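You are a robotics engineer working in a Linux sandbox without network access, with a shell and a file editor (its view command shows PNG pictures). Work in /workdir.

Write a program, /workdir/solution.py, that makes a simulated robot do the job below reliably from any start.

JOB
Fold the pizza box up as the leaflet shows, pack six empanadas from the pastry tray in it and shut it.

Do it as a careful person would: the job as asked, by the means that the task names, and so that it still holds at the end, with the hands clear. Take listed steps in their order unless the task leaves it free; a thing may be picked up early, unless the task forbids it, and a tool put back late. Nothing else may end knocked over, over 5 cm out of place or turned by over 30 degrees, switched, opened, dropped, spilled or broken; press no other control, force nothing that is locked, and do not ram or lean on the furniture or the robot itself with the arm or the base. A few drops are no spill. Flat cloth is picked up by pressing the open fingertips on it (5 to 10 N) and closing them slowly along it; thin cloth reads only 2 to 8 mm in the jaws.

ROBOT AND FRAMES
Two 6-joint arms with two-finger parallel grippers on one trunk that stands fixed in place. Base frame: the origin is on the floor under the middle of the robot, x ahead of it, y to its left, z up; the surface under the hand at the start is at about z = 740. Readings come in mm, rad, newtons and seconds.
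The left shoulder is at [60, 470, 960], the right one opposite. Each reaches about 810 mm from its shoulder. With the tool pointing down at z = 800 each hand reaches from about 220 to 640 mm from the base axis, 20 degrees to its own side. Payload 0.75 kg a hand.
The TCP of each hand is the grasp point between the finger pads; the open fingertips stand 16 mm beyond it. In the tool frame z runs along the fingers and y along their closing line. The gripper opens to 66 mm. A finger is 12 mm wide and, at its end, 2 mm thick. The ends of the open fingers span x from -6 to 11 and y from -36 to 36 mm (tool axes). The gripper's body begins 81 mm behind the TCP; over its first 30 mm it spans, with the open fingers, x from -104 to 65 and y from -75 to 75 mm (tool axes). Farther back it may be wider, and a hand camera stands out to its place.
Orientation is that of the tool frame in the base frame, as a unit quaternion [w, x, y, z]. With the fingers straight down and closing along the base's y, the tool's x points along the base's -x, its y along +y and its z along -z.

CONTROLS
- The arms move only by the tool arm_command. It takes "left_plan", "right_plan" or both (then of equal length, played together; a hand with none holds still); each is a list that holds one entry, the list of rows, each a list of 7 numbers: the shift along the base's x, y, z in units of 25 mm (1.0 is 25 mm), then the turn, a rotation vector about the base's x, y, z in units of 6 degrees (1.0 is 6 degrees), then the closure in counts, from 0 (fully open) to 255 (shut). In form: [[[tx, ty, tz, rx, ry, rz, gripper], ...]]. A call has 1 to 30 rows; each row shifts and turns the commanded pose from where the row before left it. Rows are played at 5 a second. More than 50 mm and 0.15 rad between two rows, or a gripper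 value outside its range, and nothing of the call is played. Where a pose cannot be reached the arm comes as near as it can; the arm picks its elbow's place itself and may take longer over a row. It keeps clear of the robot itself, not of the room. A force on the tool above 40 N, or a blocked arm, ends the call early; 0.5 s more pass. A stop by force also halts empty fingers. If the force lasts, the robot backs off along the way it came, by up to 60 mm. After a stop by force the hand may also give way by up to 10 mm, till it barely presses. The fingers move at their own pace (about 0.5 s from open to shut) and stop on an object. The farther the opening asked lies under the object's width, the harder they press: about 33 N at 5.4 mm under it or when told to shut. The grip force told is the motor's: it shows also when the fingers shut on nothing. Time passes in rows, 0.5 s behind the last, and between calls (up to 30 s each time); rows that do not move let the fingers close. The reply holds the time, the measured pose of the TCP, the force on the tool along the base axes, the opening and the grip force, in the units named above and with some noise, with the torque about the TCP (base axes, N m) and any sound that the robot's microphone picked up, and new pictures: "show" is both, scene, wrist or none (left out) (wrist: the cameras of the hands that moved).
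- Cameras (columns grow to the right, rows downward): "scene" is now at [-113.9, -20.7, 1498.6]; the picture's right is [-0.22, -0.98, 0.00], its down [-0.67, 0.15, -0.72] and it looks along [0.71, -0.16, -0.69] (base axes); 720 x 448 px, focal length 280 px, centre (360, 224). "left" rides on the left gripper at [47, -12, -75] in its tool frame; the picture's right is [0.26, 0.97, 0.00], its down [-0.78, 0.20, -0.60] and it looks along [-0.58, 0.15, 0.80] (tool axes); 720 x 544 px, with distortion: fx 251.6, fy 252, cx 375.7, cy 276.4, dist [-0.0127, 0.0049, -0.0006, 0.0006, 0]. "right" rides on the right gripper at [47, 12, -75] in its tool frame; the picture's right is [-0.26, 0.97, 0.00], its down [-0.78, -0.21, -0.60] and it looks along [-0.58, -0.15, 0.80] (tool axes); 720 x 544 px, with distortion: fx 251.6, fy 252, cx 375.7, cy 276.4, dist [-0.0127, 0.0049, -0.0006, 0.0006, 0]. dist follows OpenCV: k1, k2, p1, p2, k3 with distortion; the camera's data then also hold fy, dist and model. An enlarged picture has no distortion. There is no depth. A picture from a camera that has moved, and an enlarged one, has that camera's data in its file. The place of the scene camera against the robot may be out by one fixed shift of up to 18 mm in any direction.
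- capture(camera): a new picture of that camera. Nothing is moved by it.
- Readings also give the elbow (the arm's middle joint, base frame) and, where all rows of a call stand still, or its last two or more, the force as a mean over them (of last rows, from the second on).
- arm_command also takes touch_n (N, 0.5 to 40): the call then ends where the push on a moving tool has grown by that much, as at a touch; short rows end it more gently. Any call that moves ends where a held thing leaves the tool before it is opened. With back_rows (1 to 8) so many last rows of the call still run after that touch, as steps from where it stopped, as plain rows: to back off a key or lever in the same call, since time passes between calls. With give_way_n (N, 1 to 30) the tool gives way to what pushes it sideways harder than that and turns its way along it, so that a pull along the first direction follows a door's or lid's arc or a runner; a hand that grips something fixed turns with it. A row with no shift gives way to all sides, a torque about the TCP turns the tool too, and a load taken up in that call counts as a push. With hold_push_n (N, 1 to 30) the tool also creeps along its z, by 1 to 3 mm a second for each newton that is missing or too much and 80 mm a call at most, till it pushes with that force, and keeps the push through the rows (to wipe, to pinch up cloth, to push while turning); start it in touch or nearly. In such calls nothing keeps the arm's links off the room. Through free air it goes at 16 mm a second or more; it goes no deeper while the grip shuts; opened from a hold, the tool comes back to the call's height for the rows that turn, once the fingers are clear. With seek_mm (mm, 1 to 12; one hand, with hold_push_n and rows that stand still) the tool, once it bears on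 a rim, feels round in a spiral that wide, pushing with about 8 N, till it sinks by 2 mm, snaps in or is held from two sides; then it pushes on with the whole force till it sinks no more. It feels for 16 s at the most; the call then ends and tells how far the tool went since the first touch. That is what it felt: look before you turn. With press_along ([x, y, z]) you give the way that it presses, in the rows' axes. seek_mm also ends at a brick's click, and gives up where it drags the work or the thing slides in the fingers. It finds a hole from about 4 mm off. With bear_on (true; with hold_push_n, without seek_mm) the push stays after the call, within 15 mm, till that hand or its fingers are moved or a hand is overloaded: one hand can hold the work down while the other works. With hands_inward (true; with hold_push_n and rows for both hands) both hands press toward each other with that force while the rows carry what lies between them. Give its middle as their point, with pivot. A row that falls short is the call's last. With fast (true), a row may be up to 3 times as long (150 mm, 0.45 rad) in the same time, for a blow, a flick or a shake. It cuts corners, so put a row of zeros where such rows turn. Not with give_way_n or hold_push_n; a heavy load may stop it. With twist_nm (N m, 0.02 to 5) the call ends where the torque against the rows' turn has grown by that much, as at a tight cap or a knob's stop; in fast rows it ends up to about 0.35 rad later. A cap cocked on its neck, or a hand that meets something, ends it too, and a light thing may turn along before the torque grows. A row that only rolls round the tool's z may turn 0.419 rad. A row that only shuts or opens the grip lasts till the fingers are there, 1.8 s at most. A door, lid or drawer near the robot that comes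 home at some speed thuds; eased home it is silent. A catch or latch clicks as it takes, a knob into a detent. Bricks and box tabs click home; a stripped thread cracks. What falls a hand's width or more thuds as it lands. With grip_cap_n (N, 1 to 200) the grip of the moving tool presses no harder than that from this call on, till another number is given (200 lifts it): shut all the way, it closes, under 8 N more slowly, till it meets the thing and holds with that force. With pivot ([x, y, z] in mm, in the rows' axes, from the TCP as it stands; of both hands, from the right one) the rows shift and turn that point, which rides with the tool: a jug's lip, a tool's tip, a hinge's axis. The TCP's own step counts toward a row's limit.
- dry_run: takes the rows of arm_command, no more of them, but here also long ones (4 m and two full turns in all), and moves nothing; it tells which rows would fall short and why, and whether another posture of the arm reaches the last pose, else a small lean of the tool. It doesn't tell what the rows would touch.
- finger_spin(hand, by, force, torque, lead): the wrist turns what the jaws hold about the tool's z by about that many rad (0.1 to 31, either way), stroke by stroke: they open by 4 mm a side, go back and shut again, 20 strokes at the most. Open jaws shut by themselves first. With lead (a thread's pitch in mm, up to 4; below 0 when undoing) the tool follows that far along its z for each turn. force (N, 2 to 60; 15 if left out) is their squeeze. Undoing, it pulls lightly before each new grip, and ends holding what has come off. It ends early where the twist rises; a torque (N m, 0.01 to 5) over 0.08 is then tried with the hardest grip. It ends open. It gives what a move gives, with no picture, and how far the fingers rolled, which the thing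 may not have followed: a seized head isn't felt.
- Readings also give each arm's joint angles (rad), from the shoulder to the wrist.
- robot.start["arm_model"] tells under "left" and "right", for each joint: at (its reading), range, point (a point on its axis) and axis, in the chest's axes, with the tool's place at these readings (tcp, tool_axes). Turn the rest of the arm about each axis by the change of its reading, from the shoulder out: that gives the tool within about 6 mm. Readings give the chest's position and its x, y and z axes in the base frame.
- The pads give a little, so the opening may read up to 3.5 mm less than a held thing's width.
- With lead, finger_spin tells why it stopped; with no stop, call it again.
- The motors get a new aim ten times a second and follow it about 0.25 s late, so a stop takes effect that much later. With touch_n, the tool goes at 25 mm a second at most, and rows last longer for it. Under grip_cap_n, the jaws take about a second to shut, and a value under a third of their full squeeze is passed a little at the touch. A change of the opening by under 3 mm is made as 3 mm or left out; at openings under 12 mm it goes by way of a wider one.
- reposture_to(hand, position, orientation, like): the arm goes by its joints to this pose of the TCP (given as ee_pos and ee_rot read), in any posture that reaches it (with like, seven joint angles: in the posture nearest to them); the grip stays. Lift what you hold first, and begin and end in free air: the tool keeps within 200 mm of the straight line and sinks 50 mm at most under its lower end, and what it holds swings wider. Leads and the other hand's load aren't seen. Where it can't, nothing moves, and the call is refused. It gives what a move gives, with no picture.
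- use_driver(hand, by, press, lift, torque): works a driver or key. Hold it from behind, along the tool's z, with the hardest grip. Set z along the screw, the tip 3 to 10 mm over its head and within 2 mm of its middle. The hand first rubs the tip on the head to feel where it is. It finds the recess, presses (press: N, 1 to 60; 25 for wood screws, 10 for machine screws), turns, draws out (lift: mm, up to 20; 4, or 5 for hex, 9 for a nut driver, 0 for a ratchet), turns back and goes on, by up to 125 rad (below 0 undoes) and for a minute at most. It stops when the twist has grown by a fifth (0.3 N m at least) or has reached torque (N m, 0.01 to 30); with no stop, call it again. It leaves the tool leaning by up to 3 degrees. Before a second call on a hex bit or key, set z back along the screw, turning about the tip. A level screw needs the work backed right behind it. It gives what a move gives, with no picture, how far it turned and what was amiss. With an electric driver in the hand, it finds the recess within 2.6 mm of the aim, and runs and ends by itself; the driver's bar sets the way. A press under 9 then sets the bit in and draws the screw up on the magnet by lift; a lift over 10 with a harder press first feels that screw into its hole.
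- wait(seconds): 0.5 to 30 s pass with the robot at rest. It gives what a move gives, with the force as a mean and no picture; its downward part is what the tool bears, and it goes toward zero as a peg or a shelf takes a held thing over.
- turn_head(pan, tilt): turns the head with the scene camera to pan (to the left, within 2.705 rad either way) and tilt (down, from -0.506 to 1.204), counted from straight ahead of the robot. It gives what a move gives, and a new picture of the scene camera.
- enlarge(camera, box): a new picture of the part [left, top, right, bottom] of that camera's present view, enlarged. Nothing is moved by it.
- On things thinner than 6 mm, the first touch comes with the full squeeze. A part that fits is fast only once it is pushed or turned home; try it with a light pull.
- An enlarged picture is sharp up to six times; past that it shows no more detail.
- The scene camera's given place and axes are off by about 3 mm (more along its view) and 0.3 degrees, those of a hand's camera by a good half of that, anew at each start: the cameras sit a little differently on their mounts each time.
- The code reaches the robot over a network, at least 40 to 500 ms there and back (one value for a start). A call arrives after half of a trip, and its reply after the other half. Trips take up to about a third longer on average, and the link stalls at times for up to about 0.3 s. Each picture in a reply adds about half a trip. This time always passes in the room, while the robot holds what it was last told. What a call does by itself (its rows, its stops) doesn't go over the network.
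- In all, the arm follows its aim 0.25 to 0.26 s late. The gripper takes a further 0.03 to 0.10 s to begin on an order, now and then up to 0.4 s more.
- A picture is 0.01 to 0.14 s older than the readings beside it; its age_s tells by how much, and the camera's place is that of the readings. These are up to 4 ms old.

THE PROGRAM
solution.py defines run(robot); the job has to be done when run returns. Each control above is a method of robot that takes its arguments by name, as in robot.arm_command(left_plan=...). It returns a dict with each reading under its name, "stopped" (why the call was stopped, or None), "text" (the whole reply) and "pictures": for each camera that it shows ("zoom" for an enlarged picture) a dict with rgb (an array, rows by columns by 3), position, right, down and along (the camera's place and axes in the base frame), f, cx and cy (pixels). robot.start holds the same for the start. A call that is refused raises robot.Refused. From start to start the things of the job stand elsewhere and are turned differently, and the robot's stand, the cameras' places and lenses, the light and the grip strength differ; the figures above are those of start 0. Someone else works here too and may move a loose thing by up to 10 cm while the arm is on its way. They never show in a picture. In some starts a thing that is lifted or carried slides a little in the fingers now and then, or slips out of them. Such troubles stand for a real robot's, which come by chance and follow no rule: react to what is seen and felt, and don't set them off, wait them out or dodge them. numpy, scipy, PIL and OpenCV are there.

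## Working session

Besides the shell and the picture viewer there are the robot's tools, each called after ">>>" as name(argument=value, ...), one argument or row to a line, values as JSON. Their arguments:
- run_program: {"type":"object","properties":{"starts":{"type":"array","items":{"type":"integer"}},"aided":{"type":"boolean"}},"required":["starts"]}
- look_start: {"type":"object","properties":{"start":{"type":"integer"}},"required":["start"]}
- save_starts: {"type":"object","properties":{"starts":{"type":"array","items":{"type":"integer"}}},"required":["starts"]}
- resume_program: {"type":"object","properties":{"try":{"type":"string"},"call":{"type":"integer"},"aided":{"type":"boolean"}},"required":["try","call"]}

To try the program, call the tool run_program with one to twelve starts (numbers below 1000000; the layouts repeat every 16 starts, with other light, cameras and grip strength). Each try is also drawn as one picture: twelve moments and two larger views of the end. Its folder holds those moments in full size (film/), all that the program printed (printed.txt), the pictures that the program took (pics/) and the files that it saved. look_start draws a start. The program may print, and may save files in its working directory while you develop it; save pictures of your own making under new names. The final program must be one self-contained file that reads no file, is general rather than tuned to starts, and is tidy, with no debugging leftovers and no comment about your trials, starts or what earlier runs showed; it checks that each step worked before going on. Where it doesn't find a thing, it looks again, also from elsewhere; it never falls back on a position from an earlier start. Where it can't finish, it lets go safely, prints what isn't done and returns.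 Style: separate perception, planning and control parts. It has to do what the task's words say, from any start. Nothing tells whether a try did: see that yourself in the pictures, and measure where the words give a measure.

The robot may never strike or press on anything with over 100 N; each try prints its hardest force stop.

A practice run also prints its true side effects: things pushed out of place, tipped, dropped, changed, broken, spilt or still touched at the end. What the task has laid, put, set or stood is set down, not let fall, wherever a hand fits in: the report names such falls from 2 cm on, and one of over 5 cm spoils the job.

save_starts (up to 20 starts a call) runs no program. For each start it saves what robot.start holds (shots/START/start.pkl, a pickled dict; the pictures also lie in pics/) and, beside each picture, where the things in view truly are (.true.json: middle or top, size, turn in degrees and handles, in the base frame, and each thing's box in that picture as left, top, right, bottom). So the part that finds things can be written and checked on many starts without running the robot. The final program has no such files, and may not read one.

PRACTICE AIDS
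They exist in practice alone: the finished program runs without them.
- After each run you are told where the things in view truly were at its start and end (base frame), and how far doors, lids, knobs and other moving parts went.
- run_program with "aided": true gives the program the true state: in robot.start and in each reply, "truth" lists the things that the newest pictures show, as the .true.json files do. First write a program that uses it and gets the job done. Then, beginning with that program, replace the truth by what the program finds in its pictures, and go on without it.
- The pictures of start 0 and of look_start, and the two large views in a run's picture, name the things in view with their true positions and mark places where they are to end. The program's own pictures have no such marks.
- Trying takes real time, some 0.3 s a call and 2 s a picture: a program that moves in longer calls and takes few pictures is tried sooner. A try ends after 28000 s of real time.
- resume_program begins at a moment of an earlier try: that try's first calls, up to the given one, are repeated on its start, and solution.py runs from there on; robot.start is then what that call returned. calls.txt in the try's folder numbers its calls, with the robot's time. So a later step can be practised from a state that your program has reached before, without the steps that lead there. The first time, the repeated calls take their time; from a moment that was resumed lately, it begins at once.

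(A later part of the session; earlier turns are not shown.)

```bash
cd /workdir && cat src/50_arm.py src/40_things.py src/45_eyes.py
```

```text
# =============================================================================
# Arm control
# =============================================================================

SIDES = {"left": -1, "right": 1}
OPEN, TIP = 66.0, 16.0
LINKS = np.array([[0, 0, 0], [0, 0, 0], [59.55, 0, 300], [0, 0, 300], [0, 0, 0], [0, 0, 199.7]])
ROLLS = (True, False, False, True, False, True)
LOWEST = np.array([-3.01, -1.77, 0.08, -3.01, 0.0, -3.01])
HIGHEST = np.array([3.01, 1.18, 3.06, 3.01, 2.15, 3.01])
FRICTION = np.radians([0.17, 0.3, 0.42, 0.16, 0.2, 0.2])     # by which the joints trail
LOADED_FRICTION = np.radians([0, 0.75, 0, 0, 0, 0])
SAG = np.radians([0, 1.15, 0.35, 0.35, 0.25, 0])
STIFFNESS = np.array([180.0, 205, 230, 70, 120, 30])          # N m / rad

Pose = namedtuple("Pose", "point axes gap wrench", defaults=(np.zeros(6),))
Shot = namedtuple("Shot", "view joints place axes")     # with the camera's place on the hand


def tip_pose(tip, axes, gap, force=(0, 0, 0), finger=0, asked=None):
    """The pose that has a fingertip (finger +1 or -1; 0: between them) push at a point."""
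    lever = axes @ [0, finger * gap / 2, TIP]
    return Pose(tip - lever, axes, gap if asked is None else asked,
                np.r_[force, np.cross(lever, force) / 1000])


def shifted(pose, shift, gap=None):
    return Pose(pose.point + shift, pose.axes, pose.gap if gap is None else gap)


def shoulder(hand):
    return np.array([60.0, -470.0 * SIDES[hand], 960.0])


def forward(hand, joints):
    """TCP, tool axes, Jacobian and the share of the arm's weight that each joint bears."""
    point, axes, places, spins = shoulder(hand), np.eye(3), [], []
    for angle, link, roll in zip(np.degrees(joints), LINKS, ROLLS):
        point = point + axes @ link
        places.append(point)
        spins.append(SIDES[hand] * axes[:, 2] if roll else axes[:, 1])
        axes = axes @ (rz(SIDES[hand] * angle) if roll else ry(angle))
    places, spins = np.array(places), np.array(spins)
    weight = np.zeros(6)
    for centre, count, mass in (((places[1] + places[2]) / 2, 2, 0.8),
                                ((places[2] + places[3]) / 2, 3, 0.6),
                                (places[3], 3, 0.4), (places[3] + 100 * axes[:, 2], 6, 0.8)):
        lever = centre - places[:count]
        weight[:count] += mass * (spins[:count, 1] * lever[:, 0] - spins[:count, 0] * lever[:, 1])
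    jacobian = np.vstack([np.cross(spins, point - places).T, spins.T])
    return point, axes, jacobian, weight / [1, 700, 450, 60, 60, 30]


def inverse(hand, point, axes):
    """The joint angles that bring the TCP to a pose with elbow up and wrist bent down, or None."""
    wrist = point - LINKS[5, 2] * axes[:, 2] - shoulder(hand)
    upper, lower, offset = norm(LINKS[2]), LINKS[3, 2], np.arctan2(LINKS[2, 0], LINKS[2, 2])
    cosine = (wrist @ wrist - upper ** 2 - lower ** 2) / (2 * upper * lower)
    if abs(cosine) > 1:
        return None
    bend, heading = np.arccos(cosine), np.arctan2(wrist[1], wrist[0])
    pitch = (np.arctan2(norm(wrist[:2]), wrist[2])
             - np.arctan2(lower * np.sin(bend), upper + lower * np.cos(bend)))
    rest = (rz(np.degrees(heading)) @ ry(np.degrees(pitch + bend))).T @ axes
    side = SIDES[hand]
    joints = np.array([side * heading, pitch - offset, bend + offset,
                       side * np.arctan2(rest[1, 2], rest[0, 2]),
                       np.arccos(np.clip(rest[2, 2], -1, 1)),
                       side * np.arctan2(rest[2, 1], -rest[2, 0])])
    return joints if (joints > LOWEST).all() and (joints < HIGHEST).all() else None


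class Calibration:
    """What a hand's readings are out by, as learnt from the places that its camera saw from."""

    SPREAD = np.r_[np.radians([1, 1, 1, 3, 3, 3]),              # zero points of the joints
                   np.radians([0.1, 0.3, 1, 0.3, 0.3, 0.1]),    # their give under the arm's weight
                   12, 12, 4,                                   # place of the shoulder
                   1.5, 1.5, 2.5]                               # place of the camera on the hand

    def __init__(self, hand):
        self.hand, self.samples = hand, []
        self.values, self.nearby = np.zeros(len(self.SPREAD)), np.zeros(3)

    @property
    def base(self):
        return self.values[12:15]

    @property
    def mount(self):
        return self.values[15:]

    def offsets(self, weight):
        return self.values[:6] + self.values[6:12] * weight

    def true(self, joints):
        point, axes, _, _ = forward(self.hand, joints + self.offsets(forward(self.hand, joints)[3]))
        return point + self.base + self.nearby, axes

    def solve(self, pose):
        """The readings at which the hand truly has a pose, or None."""
        joints = inverse(self.hand, pose.point - self.base - self.nearby, pose.axes)
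        return None if joints is None else joints - self.offsets(forward(self.hand, joints)[3])

    def camera(self, shot):
        """A hand's picture, with its camera where it truly was as far as is known."""
        point, axes = self.true(shot.joints)
        view = copy.copy(shot.view)
        view.position, view.axes = point + axes @ (self.mount + shot.place), axes @ shot.axes
        return view

    def learn(self, sightings):
        """Takes in pairs of a hand's picture and the view that it turned out to be."""
        for shot, seen in sightings:
            axes = seen.axes @ shot.axes.T
            self.samples.append((shot.joints, forward(self.hand, shot.joints)[3],
                                 seen.position - axes @ shot.place, axes))
        scale, miss = np.array([1, 1, 1, 200, 200, 200]) / 0.7, np.zeros(6)
        for width in (60, 25, 10, 6, 4):
            normal, right = np.diag(self.SPREAD ** -2), -self.values / self.SPREAD ** 2
            for joints, weight, point, axes in self.samples[:7] + self.samples[7:][-25:]:
                tcp, tool, jacobian, _ = forward(self.hand, joints + self.offsets(weight))
                miss = np.r_[point - tcp - self.base - tool @ self.mount, rotvec(axes @ tool.T)]
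                slope = scale[:, None] * np.c_[jacobian, jacobian * weight, np.eye(6, 3),
                                               np.eye(6, 3) @ tool]
                trust = 1 / (1 + (norm(scale * miss) / width) ** 2)
                normal += trust * slope.T @ slope
                right += trust * slope.T @ (scale * miss)
            self.values = self.values + np.linalg.solve(normal, right)
        self.nearby = 0.7 * np.clip(miss[:3], -3, 3) * (len(sightings) == 1)

    def shift(self, shift):
        self.values[12:15] += shift
        self.samples = [(q, weight, point + shift, axes) for q, weight, point, axes in self.samples]


class Link:
    """The robot, with its arms, its newest readings and the number of clicks that it has heard."""

    def __init__(self, robot):
        self.robot, self.readings, self.clicks = robot, robot.start, 0
        self.arms = [Arm(self, hand) for hand in SIDES]

    def call(self, name, **arguments):
        reply = getattr(self.robot, name)(**arguments)
        if "right_ee_pos" in reply:
            self.readings = reply
        self.clicks += sum(line.count("click") for line in reply["text"].splitlines()
                           if "heard" in line)
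        return reply

    def wait(self, seconds):
        self.call("wait", seconds=seconds)


class Arm:
    """Moves a soft arm to true poses, allowing for its sag, its friction and the push asked for."""

    def __init__(self, link, hand):
        self.link, self.hand, self.model = link, hand, Calibration(hand)
        self.heading, self.cast = np.zeros(6), 0.0
        self.restart(OPEN)
        self.command = forward(hand, self.joints - SAG * forward(hand, self.joints)[3])[:2]

    def restart(self, gap):
        """Takes up from the measured pose, as the robot does after a stop."""
        self.command, self.joints = self.read_pose(), self.read_joints()
        self.goal = Pose(*self.model.true(self.joints), gap)
        self.bias, self.load = (np.zeros(3), np.eye(3)), np.zeros(6)

    def recover(self):
        """Takes up its push again, as a stop of either hand ends that of both."""
        self.command = self.read_pose()
        if self.goal.wrench.any():
            self.play([(self.joints, self.goal)], 1, {})

    def read(self, name):
        return np.array(self.link.readings[f"{self.hand}_{name}"], float)

    def read_pose(self):
        return self.read("ee_pos"), Rotation.from_quat(np.roll(self.read("ee_rot"), -1)).as_matrix()

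    def read_joints(self):
        joints = np.delete(self.read("joint angles"), 2)
        point, _, jacobian, _ = forward(self.hand, joints)
        slope = jacobian[:3]
        return joints + np.linalg.solve(slope.T @ slope + 1e4 * np.eye(6),
                                        slope.T @ (self.read("ee_pos") - point))

    @property
    def gap(self):
        return float(self.read("finger_gap"))

    @property
    def pose(self):
        return Pose(*self.model.true(self.read_joints()), self.gap)

    def fingertip(self, finger=0):
        point, axes, gap, _ = self.pose
        return point + axes @ [0, finger * gap / 2, TIP]

    def shoot(self):
        view = View(self.link.call("capture", camera=self.hand)["pictures"][self.hand], cast=self.cast)
        point, axes = self.read_pose()
        return Shot(view, self.read_joints(), (view.position - point) @ axes, axes.T @ view.axes)

    def view(self):
        return self.model.camera(self.shoot())

    def learn(self, sightings):
        self.model.learn(sightings)
        self.goal = Pose(*self.model.true(self.joints), *self.goal[2:])

    def solve(self, pose):
        joints = self.model.solve(pose)
        if joints is None:
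            raise Blocked(f"the {self.hand} hand cannot reach {pose.point.round()}")
        return joints

    def rows(self, joints, gap, wrench):
        """Rows that take the command on to where the joints come to rest at these readings."""
        _, _, jacobian, weight = forward(self.hand, joints)
        load = jacobian.T @ (wrench / [1000, 1000, 1000, 1, 1, 1]) / STIFFNESS
        change = joints + load - self.joints - self.load
        self.heading = np.clip(self.heading + change / np.radians(0.08), -1, 1)
        self.joints, self.load = joints, load
        lag = FRICTION + LOADED_FRICTION * abs(weight - load * STIFFNESS / 7.3)
        point, axes, _, _ = forward(self.hand, joints + lag * self.heading - SAG * weight + load)
        point, axes = point - self.bias[0], axes @ self.bias[1].T
        shift, turn = point - self.command[0], np.degrees(rotvec(axes @ self.command[1].T))
        self.command = point, axes
        count = int(max(norm(shift) / 48, norm(turn) / 8.4)) + 1
        closure = np.clip(255 * (1 - gap / OPEN), 0, 255)
        return [np.r_[shift / 25 / count, turn / 6 / count, closure].round(5).tolist()] * count

    def play(self, steps, hold, options):
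        """Plays (joints, pose) steps. Gives how many were made and why it stopped, if it did."""
        rows, made = [], []
        for i, (joints, pose) in enumerate(steps):
            rows += self.rows(joints, pose.gap, pose.wrench)
            made += [i] * (len(rows) - len(made))
            self.goal = pose
        rows += [[0.0] * 6 + rows[-1][6:]] * hold
        made += [len(steps) - 1] * hold
        for first in range(0, len(rows), 30):
            reply = self.link.call("arm_command", **options,
                                   **{f"{self.hand}_plan": [rows[first:first + 30]]})
            stop = reply["stopped"] or "".join(re.findall("out of reach.*", reply["text"]))
            if stop:
                row = re.search(r"row (\d+)", stop)
                index = made[min(first + int(row[1]) - 1 if row else first, len(made) - 1)]
                self.restart(steps[index][1].gap)
                for arm in self.link.arms if reply["stopped"] else ():
                    arm.recover()
                return index, stop
        return len(steps), None

    def line(self, poses, step, turn):
        """Steps along straight lines through the poses."""
        steps, start = [], self.goal
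        for pose in poses:
            shift, spin = pose.point - start.point, rotvec(pose.axes @ start.axes.T)
            wrench = pose.wrench - start.wrench
            count = max(1, norm(shift) / step, np.degrees(norm(spin)) / turn, norm(wrench[:3]) / 8)
            for t in np.linspace(0, 1, int(np.ceil(count)) + 1)[1:]:
                between = Pose(start.point + t * shift, rotation(t * spin) @ start.axes,
                               start.gap + t * (pose.gap - start.gap), start.wrench + t * wrench)
                steps.append((self.solve(between), between))
            start = pose
        return steps

    def attempt(self, *poses, step=25, turn=6, hold=1, **options):
        """Goes through the poses until anything stops the hand. Tells whether it came through."""
        return self.play(self.line(poses, step, turn), hold, options)[1] is None

    def follow(self, steps, hold, options):
        """Plays steps, going on where a thing has left the grip or a pose is just out of reach."""
        for _ in range(5):
            made, stop = self.play(steps, hold, options)
            if stop is None:
                return
            if "out of reach" in stop and norm(steps[made][1].point - self.goal.point) < 12:
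                made += 1
            elif "held thing" not in stop:
                break
            steps = steps[made:]
            if not steps:
                return
        raise Blocked(f"the {self.hand} hand was stopped")

    def push(self, *poses, step=25, turn=6, hold=1, **options):
        """Goes through the poses in touch with the work, whether or not it stays in the grip."""
        self.follow(self.line(poses, step, turn), hold, options)

    def move(self, *poses, **options):
        """Goes through the poses in free air, and notes what the arm then is off by."""
        self.push(*poses, **options)
        self.note_bias()

    def lower(self, pose, top, bottom):
        """Feels down in small steps, between two heights over a pose, till the hand is held up.
        Leaves it resting there without a push, and gives that height."""
        self.move(shifted(pose, (top + 8) * UP))
        self.move(shifted(pose, top * UP))
        lift = height = top
        while lift > bottom:
            step, before = min(lift - bottom, 6 if lift > 10 else 3), height
            lift -= step
            self.push(shifted(pose, lift * UP))
            height = self.pose.point[2] - pose.point[2]
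            if height > lift + 2 and before - height < 0.4 * step:
                self.nudge((height - lift + 1) * UP)
                break
            self.note_bias(1 - UP)
        return height

    def note_bias(self, share=1):
        point, axes, _, _ = forward(self.hand, self.read_joints())
        wanted_point, wanted_axes, _, _ = forward(self.hand, self.joints)
        self.nudge(share * (wanted_point - point), wanted_axes.T @ axes)

    def nudge(self, shift, turn=np.eye(3)):
        self.bias = (self.bias[0] - shift, turn @ self.bias[1])

    def travel(self, pose, hold=1):
        """Goes to a pose by the joints, through free air, and no lower than the way's ends."""
        start, end = self.joints, self.solve(pose)
        floor = min(self.goal.point[2], pose.point[2])
        count = int(max(abs(end - start) @ [18, 18, 14, 3, 5, 0], abs(end - start).sum() * 5,
                        abs(end - start).max() * 8)) + 1
        steps = []
        for t in np.linspace(0, 1, count + 1)[1:]:
            joints = start + t * (end - start)
            slope = forward(self.hand, joints)[2][:3, :3]
            lack = max(0, floor - self.model.true(joints)[0][2])
            joints[:3] += np.linalg.solve(slope.T @ slope + 900 * np.eye(3), slope[2] * lack)
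            steps.append((joints, Pose(*self.model.true(joints), pose.gap)))
        self.follow(steps, hold, {})
        self.note_bias()

    def rise(self, height, gap=None):
        """Goes straight up till the TCP is at least this high over the table."""
        lift = max(0, TABLE + height - self.goal.point[2])
        self.move(shifted(self.goal, lift * UP, gap), grip_cap_n=200)


Empanada = namedtuple("Empanada", "centre yaw floor", defaults=(TABLE + 4,))


def patches(mask, grid, trim):
    """Outlines (x, y) of the patches of a mask over a table grid, less parts thinner than trim."""
    pitch = grid[0, 1, 0] - grid[0, 0, 0]
    disc = cv2.getStructuringElement(cv2.MORPH_ELLIPSE, (int(trim / pitch) | 1,) * 2)
    mask = cv2.morphologyEx(mask.astype(np.uint8), cv2.MORPH_OPEN, disc)
    outlines, links = cv2.findContours(mask, cv2.RETR_CCOMP, cv2.CHAIN_APPROX_NONE)
    return [(grid[0, 0, :2] + pitch * outline[:, 0]).astype(np.float32)
            for i, outline in enumerate(outlines) if links[0, i, 3] < 0]


def core_chroma(view, place):
    """What a view shows where the middle part of an empanada would be at this place."""
    spots = np.array(list(itertools.product(np.linspace(-30, 30, 13), np.linspace(-12, 12, 7), [12])))
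    return view.sample(view.chroma,
                       view.project(np.r_[place.centre, place.floor] + spots @ rz(place.yaw).T))


def colour_depth(view, place):
    return np.percentile(core_chroma(view, place), 25)


def find_empanadas(view, centre, half):
    """Empanadas in a square of the table, whether they lie on the tray, on card or on wood."""
    grid = table_grid(centre, half, 1.5, TABLE + 14)
    pixels = view.project(grid)
    chroma = view.sample(view.chroma, pixels)
    lit = view.sample(view.bright, pixels) > 0.25
    found = []
    for limit in (WARM, -0.45, -0.6, -0.7, -0.8):
        mask = binary_fill_holes((chroma < limit) & lit) if limit < WARM else (chroma < limit) & lit
        for outline in patches(mask, grid, 13):
            hull = cv2.convexHull(outline)
            m = cv2.moments(hull)
            if not 1700 < m["m00"] < 6000 or cv2.contourArea(outline) < 0.8 * m["m00"]:
                continue
            yaw = np.degrees(np.arctan2(2 * m["mu11"], m["mu20"] - m["mu02"])) / 2
            axes = rz(yaw)[:2, :2]
            low, high = (outline @ axes).min(axis=0), (outline @ axes).max(axis=0)
            length, width = high - low
            middle = axes @ (low + high) / 2
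            deep = np.percentile(view.sample(view.chroma, view.project(
                np.c_[0.75 * outline + 0.25 * middle, np.full(len(outline), TABLE + 14)])), 25)
            if (72 < length < 118 and 26 < width < min(68, length / 1.4) and deep < -0.62
                    and all(norm(middle - other.centre) > 30 for other in found)):
                found.append(Empanada(middle, float(yaw)))
    return found


def beside_box(box, view, grid):
    """The cells of a table grid that the box does not hide from the view."""
    mask, pitch = np.ones(grid.shape[:2], np.uint8), grid[0, 1, 0] - grid[0, 0, 0]
    for outline in box.outlines():
        cells = ((view.onto(outline, grid[0, 0, 2]) - grid[0, 0])[:, :2] / pitch).astype(np.int32)
        cv2.polylines(cv2.fillPoly(mask, [cells], 0), [cells], True, 0, 5)
    return mask > 0


def find_tray(view, box):
    """Outline (x, y) of the dark, oblong patch with the most empanadas on it, or None."""
    grid = table_grid((480, 100), 450, 3.0, TABLE + 8)
    pixels = view.project(grid)
    dark = (view.sample(view.bright, pixels, 1) < 0.55) & (view.sample(view.chroma, pixels) > GREY)
    dark &= (grid[..., 0] > PLATE_SHADOW) & beside_box(box, view, grid)
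    empanadas = find_empanadas(view, (480, 100), 450)
    best = (0, None)
    for outline in patches(dark, grid, 4):
        corners = cv2.boxPoints(cv2.minAreaRect(outline))
        count = sum(cv2.pointPolygonTest(corners, tuple(e.centre), False) > 0 for e in empanadas)
        if 30000 < cv2.contourArea(corners) < 85000 and count > best[0]:
            best = (count, corners)
    return best[1]


def find_room(view, box):
    """How far from the robot the table is free of white things such as the leaflet's stand."""
    grid = table_grid((700, -280), 330, 3.0, TABLE)
    pixels = view.project(grid)
    white = (view.sample(view.bright, pixels) > 0.6) & (view.sample(view.chroma, pixels) > GREY)
    white &= beside_box(box, view, grid)
    return min([outline[:, 0].min() for outline in patches(white, grid, 15)
                if cv2.contourArea(outline) > 2500], default=np.inf)


def in_box(box, empanada):
    return (abs(box.local(np.r_[empanada.centre, TABLE])[:2]) < [SIDE_X, WALL_Y]).all()


def find_boxed(view, box):
    return [e._replace(floor=TABLE + CARD) for e in find_empanadas(view, box.origin[:2], 180)
            if in_box(box, e)]


def find_loose(view, box, tray):
    """The empanadas on the tray, then any that lie beside it or on the way to the box."""
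    on_tray, beside = [], []
    wood = np.median(view.chroma[view.chroma < WARM].tolist() or [WARM])
    for empanada in find_empanadas(view, tray.mean(axis=0), 450):
        outside = -cv2.pointPolygonTest(tray, tuple(empanada.centre), True)
        near = outside < 130 or norm(empanada.centre - box.origin[:2]) < 260
        if outside < 10:
            on_tray.append(empanada)
        elif near and not in_box(box, empanada) and colour_depth(view, empanada) < wood - 0.32:
            beside.append(empanada._replace(floor=TABLE))
    return on_tray + sorted(beside, key=lambda e: norm(e.centre - box.origin[:2]))


def covered(view, place):
    """Share of the middle of a place in the box in which the view shows pastry and not card."""
    return np.mean(core_chroma(view, place) < WARM)


TRAY_SIDE = np.array([[x, y, TABLE] for x in (230, 680) for y in (-170, 400)])
FAR_SIDE_OF_TABLE = np.array([[x, y, TABLE] for x in (450, 900) for y in (-620, 60)])


class SceneCamera:
    """The head's camera, with what has been found out about where it really is."""

    def __init__(self, link):
        self.link, self.error, self.cast, self.whole = link, np.zeros(6), 0.0, None

    def turn(self, pan, tilt):
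        self.whole = View(self.link.call("turn_head", pan=pan, tilt=tilt)["pictures"]["scene"], True)
        return self.whole.moved(self.error)

    def enlarge(self, points, margin):
        """A new, enlarged picture of these points with a margin of table around them."""
        around = np.vstack([points + [x, y, 0] for x in (-margin, margin) for y in (-margin, margin)])
        pixels = self.whole.moved(self.error).project(around)
        size = np.array(self.whole.tone.shape[::-1])
        extent = size * np.clip((np.ptp(pixels, axis=0) / size).max(), 1 / 6, 1)
        corner = np.clip((pixels.min(axis=0) + pixels.max(axis=0) - extent) / 2, 0, size - extent)
        box = np.r_[corner, corner + extent].astype(int).tolist()
        picture = self.link.call("enlarge", camera="scene", box=box)["pictures"]["zoom"]
        return View(picture, True, self.cast).moved(self.error)

    def show(self, box):
        return self.enlarge(np.vstack(box.outlines()), 45)

    def calibrate(self, box):
        """Takes the camera's height and tilt from the known size of the blank."""
        view = self.show(box)
        box, (seen,) = fit(box, [view], PLACE, [(10, 0.3)], (10, 5, 3, 2, 2))
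        self.error += np.r_[seen.position - view.position,
                            np.degrees(rotvec(seen.axes @ view.axes.T))]
        return box


def align(box, view, doubt):
    """A hand's view, with its camera put where the box's edges show it to be."""
    if doubt > 1.5:
        seen = slide(box, view, 48, 8, pitch=3.0)[0]
        turn = np.array([0, 0, box["yaw"] - seen["yaw"]])
        place = box.origin + rz(turn[2]) @ (view.position - seen.origin)
        view = view.moved(np.r_[place - view.position, turn])
    reaches = (24, 16, 8, 4) if doubt > 1.5 else (12, 6, 3)
    return fit(box, [view], [], [(2.5 * doubt, 0.6 * doubt)], reaches)[1][0]


def track(box, scene, wrist, folds):
    """The box as the views show it now, and the hand's view (if any) with its camera put right.

    folds is a list of dicts; each gives the angles to be tried together for one or two creases.
    """
    box = locate(box, scene, 120, 30)
    views = [scene] + ([align(box, wrist, 1)] if wrist else [])
    for angles in folds:
        box = likeliest(box, views, [dict(zip(angles, values))
                                     for values in itertools.product(*angles.values())])
    if wrist and folds:
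        views[1] = align(box, wrist, 1)
    names = PLACE + list({name: 0 for angles in folds for name in angles})
    box, views = fit(box, views, names, [None, (2.0, 0.5)][:len(views)], (4, 2, 2))
    return box, views[1] if wrist else None
```

```bash
cd /workdir && cat dev/rp.py && cat dev/wrap.py && sed -n 1,272p src/30_view.py
```

```text
# offline replay of looks
from data import *
import types, time
G=src(); globals().update({k:v for k,v in G.items() if not k.startswith('__')})
_m=types.ModuleType('sol'); _m.__dict__.update(G); sys.modules['sol']=_m
np.set_printoptions(precision=1,suppress=True,linewidth=200)
class Look: pass
def runpath(r): return r if r.startswith('/') else '/workdir/runs/'+r
def files(run):
    """call number -> picture file"""
    log=pickle.load(open(run+'/log.pkl','rb')); F={}
    for f in sorted(glob.glob(run+'/pics/*.json'),key=lambda f:int(f.split('/')[-1].split('_')[0])):
        if 'true' in f or f.split('/')[-1].startswith('000_'): continue
        F.setdefault(f.split('_')[-1][:-5],[]).append(f[:-5]+'.png')
    want={}
    for j,(n,k,r,P) in enumerate(log):
        for cam in P: want.setdefault(cam,[]).append(j+1)
    out={}
    for cam,js in want.items():
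        fs=F.get(cam,[]); fs=fs[len(fs)-len(js):] if len(fs)>len(js) else fs
        out.update(zip(js,fs))
    return log,out
def looks(run):
    run=runpath(run); log,F=files(run); L={}
    for n,b0,b1,err,w,T,*rest in pickle.load(open(run+'/looks.pkl','rb')):
        l=Look(); l.n=n; l.run=run; l.before=Box(0,0,0).changed(b0); l.after=Box(0,0,0).changed(b1); l.T=T; l.err=err; l.w=w; l.rest=rest
        l.sf=F.get(n-1 if w else n); l.wf=F.get(n) if w else None; l.log=log
        if 'pose' in T: l.true=Box(*T['pose']).changed({k:v for k,v in T.items() if k!='pose'})
        L[n]=l
    return L
def views(l):
    s=View(loadpic(l.sf),True).moved(l.err); w=None
    if l.w: w=View(loadpic(l.wf)); w.position,w.axes=l.w
    return s,w
def draw(box,v,f,reach=1.5,gain=1):
    im=np.ascontiguousarray(np.clip(loadpic(f)['rgb'][...,::-1]*float(gain),0,255).astype(np.uint8)); e=Edges(box,v); s=e.support(reach)
    for p,k in zip(e.pixels,s): cv2.circle(im,tuple(int(round(a*4)) for a in p),5,(0,200,0) if k>.5 else (0,0,255),-1,shift=2)
    return im
def save(ims,cols=2,w=720):
    ims=[cv2.resize(i,(w,int(i.shape[0]*w/i.shape[1])),interpolation=cv2.INTER_AREA) for i in ims]; h=max(i.shape[0] for i in ims)
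    ims=[np.pad(i,((0,h-i.shape[0]),(0,0),(0,0))) for i in ims]; ims+=[ims[0]*0]*(-len(ims)%cols)
    cv2.imwrite('/workdir/v/s.png',np.vstack([np.hstack(ims[i:i+cols]) for i in range(0,len(ims),cols)]))


# ---------------- dev wrapper ----------------
import pickle, sys, types, builtins, traceback, time as _time, os
_m=types.ModuleType('sol'); _m.__dict__.update(globals()); sys.modules['sol']=_m
for _c in list(globals().values()):
    if isinstance(_c,type) and _c.__module__==Job.__module__ and _c is not Job: _c.__module__='sol'
_out=open('out.txt','w')
def print(*a,**k): builtins.print(*a,**k,file=_out,flush=True)
np.set_printoptions(precision=1,suppress=True,linewidth=200)
_NAME={'left':'far','right':'near'}
def _name(n):
    n=n.replace('pizza box ','').replace('lid wing','wing').replace('lid flap','flap')
    return ' '.join(_NAME.get(w,w) for w in n.split())
_PIV={'pizza box':(0,0),'back wall':(0,-111.6),'front wall':(0,111.6),'far side':(126.5,0),'near side':(-126.5,0)}
def _truepose(T):
    a=[];b=[]
    for t in T:
        n=_name(t['name'])
        if n in _PIV: a.append(_PIV[n]); b.append(t.get('pivot',t['centre'])[:2])
    if len(a)<3: return None
    a=np.array(a,float);b=np.array(b,float);a0,b0=a.mean(0),b.mean(0);H=(a-a0).T@(b-b0); y=np.degrees(np.arctan2(H[0,1]-H[1,0],H[0,0]+H[1,1]))
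    return np.r_[b0-rz(y)[:2,:2]@a0,y]
_ab=lambda n:''.join(w[0] for w in n.split())
class D: T={}; log=[]; n=0; job=None; pics=[]; E=[]; last=[]
_call=Link.call
def call(self,name,**k):
    r=_call(self,name,**k); D.n+=1
    T=r.get('truth',[]); D.T.update({_name(t['name']):t['now'] for t in T if 'now' in t}); p=_truepose(T)
    if p is not None: D.T['pose']=p
    if name=='enlarge' or r['pictures']: D.last=T
    D.log.append((name,k,{a:b for a,b in r.items() if a!='pictures'},{a:{x:y for x,y in b.items() if x!='rgb'} for a,b in r['pictures'].items()}))
    if r.get('stopped'):
        s=r['stopped']; f=sys._getframe(); st=[]
        while f: st.append(f); f=f.f_back
        where=[f"{f.f_code.co_name}:{f.f_lineno}" for f in st if 'Job' in f.f_code.co_qualname][:1]
        print(f'   stop#{D.n}','held' if 'held thing' in s else s.split('(')[1][:62],*where)
    for l in r['text'].split('\n'):
        if 'out of reach' in l or 'heard' in l: print(f'   !!#{D.n}',l.replace('out of reach, approached as far as the arm can','OOR')[:130])
    return r
Link.call=call
_track=track; CHEAT=False
def track(box,scene,wrist,folds):
    b,seen=_track(box,scene,wrist,folds); names=list({n:0 for a in folds for n in a})
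    e=(np.array([b[k] for k in PLACE])-D.T['pose']) if 'pose' in D.T else ''
    s=' '.join(f"{_ab(n)}={b[n]:.0f}/{D.T.get(n,np.nan):.0f}" for n in names)
    w=f"w{agreement(b,seen):.2f} {seen.position-wrist.position}" if wrist else ''
    D.pics.append((D.n,dict(box.state),dict(b.state),D.job.camera.error.copy(),wrist and (wrist.position,wrist.axes),dict(D.T),folds,bool(wrist)))
    bad={n:D.T[n] for n in names if n in D.T and abs(b[n]-D.T[n])>7}
    print(f"  look#{D.n} {b['x']:.0f},{b['y']:.0f},{b['yaw']:.0f} e{e} s{agreement(b,scene):.2f}",w,s,'WRONG' if bad else '')
    return (b.changed(bad) if CHEAT else b),seen
_learn=Calibration.learn
def learn(self,S):
    _learn(self,S)
    if len(S)!=1: print('  learn',len(S),[round(float(norm(self.camera(a).position-b.position)),1) for a,b in S])
Calibration.learn=learn
def _wrapm(name,after=None):
    f=getattr(Job,name)
    def g(self,*a,**k):
        r=f(self,*a,**k); after(self,a,r); return r
    setattr(Job,name,g)
def _all(job):
    if 'truth' not in job.link.robot.start: return ''
    r=job.link.call('capture',camera='scene'); return ' '.join(f"{_ab(n)}={v:.0f}" for n,v in sorted(D.T.items()) if n!='pose' and abs(v)>.9)+f" {D.T.get('pose')}"
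_insist=Job.insist
def insist(self,attempt,tries,trouble):
    def a(c):
        try: return attempt(c)
        except Blocked as e: print('  BLOCKED',e,[f'{f.name}:{f.lineno}' for f in traceback.extract_tb(e.__traceback__)][1:4]); raise
    return _insist(self,a,tries,trouble)
Job.insist=insist
_wrapm('stroke',lambda s,a,r:print(f'  stroke {a[0].panel} aim {a[1]} sq {a[2]} full {r}'))
_place=Job.place
def place(self,*a):
    n=D.n; _place(self,*a)
    if D.n>n: print(f'  placed {a[0]} in {D.n-n}')
Job.place=place
_wrapm('look_at_tray',lambda s,a,r:print('  tray',s.tray.mean(0),s.tray[:,1].min().round(),'room',s.room))
_wrapm('calibrate',lambda s,a,r:print('  cal',a[0].hand,len(a[0].model.samples),np.degrees(a[0].model.values[:12]),a[0].model.values[12:]))
_wrapm('raise_front',lambda s,a,r:print('  raised',_all(s)))
_wrapm('push_inner_wall',lambda s,a,r:print('  pushed',_all(s)))
_wrapm('bring_lid_over',lambda s,a,r:print('  over',_all(s)))
_wrapm('tuck_and_press',lambda s,a,r:print('  tucked',_all(s)))
_wrapm('grip',lambda s,a,r:print('  grip',a[0].hand,a[0].gap,r,'lean',np.degrees(np.arcsin(a[0].goal.axes[:2,2]))))
_wrapm('look_for_empanadas',lambda s,a,r:print('  packed',len(s.packed),'strays',len(r[0]),'loose',len(r[1]),'tray',s.tray.mean(0)))
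_lower=Arm.lower
def lower(self,p,a,b):
    h=_lower(self,p,a,b); print(f'  lower {h:.1f}/{self.goal.point[2]-p.point[2]:.0f} xy{self.pose.point[:2]-p.point[:2]}'); return h
Arm.lower=lower
def _emps(job):
    if 'truth' not in job.link.robot.start: return ''
    T=job.link.call('capture',camera='scene')['truth']; p=D.T['pose']; b=Box(*p)
    return [(*b.local(np.array(t['centre'])).round().astype(int).tolist(),int(wrap(t['yaw']-p[2],180)),t['tilt']) for t in T if t['name']=='empanada' and b.local(np.array(t['centre']))[1]<125],[t['centre'][:2] for t in T if 'tray' in t['name']]
_wrapm('carry',lambda s,a,r:print('  carry',a[0].hand,a[1].centre,r,_emps(s)))
_find=find_empanadas
def find_empanadas(view,centre,half):
    E=_find(view,centre,half); T=[t for t in D.last if t['name']=='empanada']
    if half==120:
        e=[e for e in E if norm(e.centre-centre)<35]
        if e and T: t=min(T,key=lambda t:norm(t['centre'][:2]-e[0].centre)); print('  hover err',e[0].centre-t['centre'][:2],round(wrap(e[0].yaw-t['yaw'],180)),'scene err',centre-t['centre'][:2])
        else: print('  hover',len(e))
    return E
def _save(job,i):
    rob=job.link.robot; rd=job.link.readings; job.link.robot=job.link.readings=None
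    pickle.dump((job.__dict__,D.T),open(f'ck{i}.pkl','wb')); job.link.robot=rob; job.link.readings=rd
def run(robot):
    job=Job(robot); first=0; D.job=job
    if RESUME:
        job.__dict__,D.T=pickle.load(open(RESUME,'rb')); job.link.robot=robot; job.link.readings=robot.start; first=int(RESUME[-5])+1; job.link.arms=[job.left,job.right]; job.__dict__.setdefault('packed',[]); job.__dict__.setdefault('blocked',False); [o.__dict__.setdefault('cast',0.) for o in (job.left,job.right,job.camera)]
    steps=job.steps(); t0=_time.time()
    try:
        for i,(name,step) in list(enumerate(steps))[first:LAST+1]:
            print('==',name); step(); job.link.wait(.5); _save(job,i); n=D.n
            print(f'CK{i} call {n} t {job.link.readings["time_s"]:.0f} real {_time.time()-t0:.0f}',_all(job))
        print('DONE',_emps(job))
    except (Failure,robot.Refused) as e:
        print('FAILED',repr(e),[f'{f.name}:{f.lineno}' for f in traceback.extract_tb(e.__traceback__)][1:],_all(job)); job.let_go()
    except Exception: print(traceback.format_exc())
    print('END real',round(_time.time()-t0),'cpu',round(_time.process_time()))
    pickle.dump(D.log,open('log.pkl','wb')); pickle.dump(D.pics,open('looks.pkl','wb'))
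_wrapm('lift_lid',lambda s,a,r:print('  lifted',a,_all(s)))
_wrapm('fork_wing',lambda s,a,r:print('  forked',a,_all(s)))
_wait=Link.wait
def wait(self,seconds):
    _wait(self,seconds)
    if seconds==8 and sys._getframe(1).f_code.co_name!='stroke': print('  holding',_all(D.job))
Link.wait=wait
# =============================================================================
# Perception
# =============================================================================

PLATE_SHADOW = 240.0    # the robot's own plate hides the table nearer than this from its head
PLACE = ["x", "y", "yaw"]
STEP = 0.16             # least fall in tone across the card's edge
GREY = -0.15            # chroma over which a pixel is card, paper, tray or robot
WARM = -0.26            # chroma under which it is wood or pastry
ROBOT_CHROMA = ((0.15, 0.25, 0.33, 0.5, 0.55), (-0.36, -0.13, -0.02, 0.03, 1))  # least, by brightness


class View:
    """A picture with its camera. Its tone is high on white card, low on wood and cut edges.
    Its chroma is the lower the more orange a thing is, and zero where it has the given cast."""

    def __init__(self, picture, fixed=False, cast=0.0):
        self.fixed = fixed
        self.position = np.array(picture["position"], float)
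        self.axes = np.array([picture[name] for name in ("right", "down", "along")], float).T
        self.focal = np.array([picture["f"], picture.get("fy", picture["f"])], float)
        self.centre = np.array([picture["cx"], picture["cy"]], float)
        self.dist = np.array(picture.get("dist", np.zeros(5)), float)
        rgb = cv2.GaussianBlur(picture["rgb"].astype(np.float32), (0, 0), 0.6)
        red, blue = np.log(rgb[..., 0] + 8), np.log(rgb[..., 2] + 8)
        self.chroma = blue - red - cast
        self.tone = blue - 0.6 * red
        self.bright = rgb.max(axis=2) / np.percentile(rgb.max(axis=2), 92)
        square = np.ones((7, 7), np.uint8)
        white = np.median(self.chroma[(self.bright > 0.8) & (self.chroma > WARM)].tolist() or [0])
        grey = cv2.blur(self.chroma, (5, 5)) - white > np.interp(self.bright, *ROBOT_CHROMA)
        robot = cv2.morphologyEx(grey.astype(np.uint8), cv2.MORPH_OPEN, square)
        self.hidden = cv2.dilate(robot, square)

    def moved(self, error):
        """The same picture, from a camera shifted by error[:3] and turned by error[3:]."""
        view = copy.copy(self)
        view.position = self.position + error[:3]
        view.axes = rotation(np.radians(error[3:])) @ self.axes
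        return view

    def project(self, points):
        local = (points - self.position) @ self.axes
        x, y = np.moveaxis(local[..., :2] / np.maximum(local[..., 2:], 1e-3), -1, 0)
        k1, k2, p1, p2, _ = self.dist
        r2 = np.minimum(x * x + y * y, 5.0)
        gain = 1 + k1 * r2 + k2 * r2 * r2
        return self.centre + self.focal * np.stack(
            [x * gain + 2 * p1 * x * y + p2 * (r2 + 2 * x * x),
             y * gain + 2 * p2 * x * y + p1 * (r2 + 2 * y * y)], axis=-1)

    def onto(self, points, z):
        """Where the lines of sight through these points meet the level z."""
        rays = points - self.position
        return self.position + rays * (z - self.position[2]) / np.minimum(rays[..., 2:], -1e-3)

    def shows(self, points):
        """Which points lie in the picture, clear of the robot's dark parts."""
        clear = self.sample(self.hidden, self.project(points), 1, 0) == 0
        clear &= (points - self.position) @ self.axes[:, 2] > 30
        return clear & (self.onto(points, TABLE)[..., 0] > PLATE_SHADOW) if self.fixed else clear

    def sample(self, image, pixels, outside=0.0, order=1):
        return map_coordinates(image, [pixels[..., 1], pixels[..., 0]], order=order, cval=outside)


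def outward(mapping, points, along, out):
    """Outward normals of edges in a plane image of them, and how that image scales across them."""
    spot = mapping(points)
    tangent = mapping(points + 0.5 * along) - spot
    normal = np.c_[tangent[:, 1], -tangent[:, 0]] / (norm(tangent, axis=1)[:, None] + 1e-9)
    scale = 2 * np.sum((mapping(points + 0.5 * out) - spot) * normal, axis=1)
    return normal * np.sign(scale)[:, None], abs(scale) + 1e-9


def table_grid(centre, half, pitch, z):
    """Level grid of points; rows run along y and columns along x."""
    steps = pitch * np.arange(-int(half / pitch), int(half / pitch) + 1)
    x, y = np.meshgrid(centre[0] + steps, centre[1] + steps)
    return np.stack([x, y, np.full(x.shape, z)], axis=-1)


class Edges:
    """The points at which a view should show white card ending: against the table, or at
    either rim of one of its brown cut edges."""

    def __init__(self, box, view, clear=2.5):
        frames = box.frames()
        parts = []
        for i, ((name, p), (turn, shift)) in enumerate(zip(PANELS.items(), frames)):
            if box.encloses(name):
                continue
            rays = (view.position - shift) @ turn - np.c_[p.points, np.full(len(p.cut), CARD / 2)]
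            size, facing = norm(rays, axis=1), np.sign(rays[:, 2:])
            width = CARD * np.sum(rays[:, :2] * p.normals, axis=1) / size ** 2 * view.focal[0]
            band, face = p.cut & (width > 1.2), abs(rays[:, 2]) / size > 0.15
            out, across = p.normals @ turn[:, :2].T, facing * turn[:, 2]
            near, far = (np.c_[p.points, CARD / 2 * (1 + side * facing)] for side in (1, -1))
            for flat, way, chosen, behind in (
                    (near, out, face & ~band, -1), (near, -across, face & band, 0),
                    (near, -across, band & ~face, 1), (far, across, band, 1)):
                parts.append(np.c_[np.tile([i, behind], (len(flat), 1)), flat, way,
                                   np.cross(out, turn[:, 2])][chosen])
        parts = np.vstack(parts)
        self.view, self.panel, behind = view, parts[:, 0].astype(int), parts[:, 1]
        self.flat, out, along = np.hsplit(parts[:, 2:], 3)
        points = self.points(box)
        normal, scale = outward(view.project, points, along, out)
        beside = points - out * (behind * np.minimum(clear / scale, 25))[:, None]
        backed = np.isfinite(self.cover(beside, frames, view, 0.0))
        keep = (self.cover(points, frames, view, 1.0) > 0.985) & (backed * behind >= 0)
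        keep &= (backed | (behind <= 0)) & ((points - view.position) @ view.axes[:, 2] > 30)
        self.unmasked = tuple(part[keep & (behind <= 0)] for part in (points, along, out))
        keep &= view.shows(points)
        self.panel, self.flat = self.panel[keep], self.flat[keep]
        self.pixels, self.normal = view.project(points[keep]), normal[keep]

    def cover(self, points, frames, view, margin):
        """Share of the way from the camera to each point at which another panel is met."""
        nearest = np.full(len(points), np.inf)
        for i, (p, (turn, shift)) in enumerate(zip(PANELS.values(), frames)):
            eye, rays = (view.position - shift) @ turn, (points - view.position) @ turn
            share = (CARD / 2 - eye[2]) / np.where(rays[:, 2] == 0, 1e-9, rays[:, 2])
            spot = eye[:2] + share[:, None] * rays[:, :2]
            met = (spot @ p.bounds.T < p.limits + margin).all(axis=1) & (share > 0)
            nearest = np.where(met & (self.panel != i), np.minimum(nearest, share), nearest)
        return nearest

    def points(self, box):
        turns, shifts = (np.array(part)[self.panel] for part in zip(*box.frames()))
        return np.einsum("nij,nj->ni", turns, self.flat) + shifts

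    def search(self, reach):
        """Offset and strength of the best fall in tone within reach, along each normal."""
        offsets = np.arange(-reach - 1.5, reach + 1.6, 0.5)
        line = self.pixels[:, None] + offsets[:, None] * self.normal[:, None]
        tone = self.view.sample(self.view.tone, line)
        fall = tone[:, :-4] - tone[:, 4:]
        fall[self.view.sample(self.view.hidden, line, 1, 0)[:, 2:-2] > 0] = 0
        offsets = offsets[2:-2]
        best = 1 + np.argmax((fall * (1 - 0.4 * (offsets / (reach + 1)) ** 2))[:, 1:-1], axis=1)
        before, peak, after = (fall[np.arange(len(best)), best + k] for k in (-1, 0, 1))
        fine = 0.25 * (before - after) / np.minimum(before - 2 * peak + after, -1e-6)
        return offsets[best] + np.clip(fine, -0.5, 0.5), peak * (peak >= np.maximum(before, after))

    def support(self, reach=1.5):
        """For each point, from 0 to 1, how well the picture shows an edge there."""
        return np.clip(self.search(reach)[1] / STEP - 0.5, 0, 1)

    def proof(self, reach):
        """The same, leaving out the edges of mere shade, across which the colour stays."""
        offsets, fall = self.search(reach)
        inside, outside = (self.view.sample(self.view.chroma,
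                                            self.pixels + (offsets[:, None] + side) * self.normal)
                           for side in (-1, 1))
        return np.clip(np.minimum(fall, 3.2 * (inside - outside)) / STEP - 0.5, 0, 1)


def fit(box, views, names, slack, reaches=(12, 6, 3, 2)):
    """Fits the named values of the box, and the views' cameras, to the edges in the pictures.

    slack holds, for each view, None or how far its camera may be out (mm, degrees).
    """
    loose = [i for i, s in enumerate(slack) if s]
    spread = np.hstack([[30.0 if name in PLACE else 3.0 for name in names],
                        *(np.repeat(slack[i], 3) for i in loose)])
    start = np.array([box[name] for name in names])

    def unpack(x):
        errors = dict(zip(loose, x[len(names):].reshape(-1, 6)))
        return (box.changed(dict(zip(names, start + x[:len(names)]))),
                [view.moved(errors[i]) if i in errors else view for i, view in enumerate(views)])

    x = np.zeros(len(spread))
    for reach in reaches:
        trial, cameras = unpack(x)
        edges = [Edges(trial, view, max(2.5, reach / 2)) for view in cameras]
        found = [e.search(reach) for e in edges]

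        def misfit(x):
            trial, cameras = unpack(x)
            return np.concatenate([
                (np.sum((view.project(e.points(trial)) - e.pixels) * e.normal, axis=1) - offset)
                [strength > STEP] for view, e, (offset, strength) in zip(cameras, edges, found)])

        error = misfit(x)
        slope = np.stack([(misfit(x + 0.01 * unit) - error) / 0.01 for unit in np.eye(len(x))], 1)
        step = np.zeros(len(x))
        for width in np.geomspace(reach, max(0.5, reach / 5), 5):
            weight = 0.2 / (1 + ((error + slope @ step) / width) ** 2) / max(0.5, reach / 5) ** 2
            step = -np.linalg.solve(slope.T @ (weight[:, None] * slope) + np.diag(spread ** -2),
                                    slope.T @ (weight * error) + x / spread ** 2)
        x = x + step
    return unpack(x)


def four_ways(vectors):
    """The parts of plane vectors along +x, +y, -x and -y."""
    return np.maximum(np.concatenate([vectors, -vectors], axis=-1), 0)


def slide(box, view, radius, turn, pitch=4.0):
    """The box, slid and turned over the table to where its outline meets the view's edges:
    a few different places, the best one first."""
    level, size = TABLE + CARD, 480.0
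    grid = table_grid(box.origin, size + radius, pitch, level)
    tone = view.sample(view.tone, view.project(grid))
    valid = cv2.erode(view.shows(grid).astype(np.uint8), np.ones((3, 3), np.uint8))
    fall = -np.dstack(np.gradient(tone)[::-1]) * valid[..., None]
    fall = cv2.GaussianBlur(four_ways(fall / (norm(fall, axis=2, keepdims=True) + STEP)), (0, 0), 1.2)
    cells = int(size / pitch)
    peaks = []
    for change in np.arange(-turn, turn + 0.1, 2.0):
        trial = box.changed({"yaw": wrap(box["yaw"] + change)})
        points, along, out = Edges(trial, view).unmasked
        normal, _ = outward(lambda p: view.onto(p, level)[:, :2], points, along, out)
        cell = np.round((view.onto(points, level) - box.origin)[:, :2] / pitch).astype(int)
        inside = (abs(cell) <= cells).all(axis=1)
        stencil = np.zeros((2 * cells + 1, 2 * cells + 1, 4), np.float32)
        np.add.at(stencil, tuple((cell[inside] + cells).T[::-1]), four_ways(normal[inside]))
        match = cv2.matchTemplate(fall.astype(np.float32), stencil, cv2.TM_CCORR)
        for _ in range(5):
            _, score, _, (column, row) = cv2.minMaxLoc(match)
            x, y, _ = grid[row + cells, column + cells]
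            peaks.append((score, trial.changed({"x": x, "y": y})))
            cv2.circle(match, (column, row), 3, -1e9, -1)
    places = []
    for _, place in sorted(peaks, key=lambda peak: -peak[0]):
        if all(norm(place.origin - other.origin) > 9 for other in places):
            places.append(place)
    return places[:9]


def drift(before, after):
    """How far the front or the lid of the box lies from where it lay."""
    return max(norm(after.at(0, y, 0) - before.at(0, y, 0)) for y in (110, -290))


def locate(box, view, radius, turn):
    """The box where a view from the head shows it, up to so far from where it was."""
    def settled(place):
        return fit(place, [view], PLACE, [None], (8, 4, 2))[0]

    places = [settled(box)]
    if agreement(places[0], view) < 0.65 or drift(box, places[0]) > 3:
        places += map(settled, slide(box, view, radius, turn))
    return max(places, key=lambda place: evidence(place, [view]))


def evidence(box, views, reach=2.5):
    """Edge points that the views bear out, less a share of those that they should and do not."""
    return sum(np.sum(Edges(box, view).proof(reach) - 0.35) for view in views)


def likeliest(box, views, choices):
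    """The box as it is, or with that one of the choices of values which the views bear out best."""
    return max((box.changed(values) for values in [{}, *choices]), key=lambda b: evidence(b, views))


def colour_cast(box, views):
    """The chroma that the views show on the box's white base."""
    spots = np.array([box.at(x, y, CARD) for x in range(-90, 91, 10) for y in range(-80, 81, 10)])
    seen = [view.sample(view.chroma, view.project(spots[view.shows(spots)])) for view in views]
    return float(np.median(np.concatenate(seen).tolist() or [0]))


def agreement(box, view):
    """Share of the box's edges in sight that the view shows; 0 where too few are in sight."""
    support = Edges(box, view).support()
    return support.mean() if len(support) >= 25 else 0.0
```

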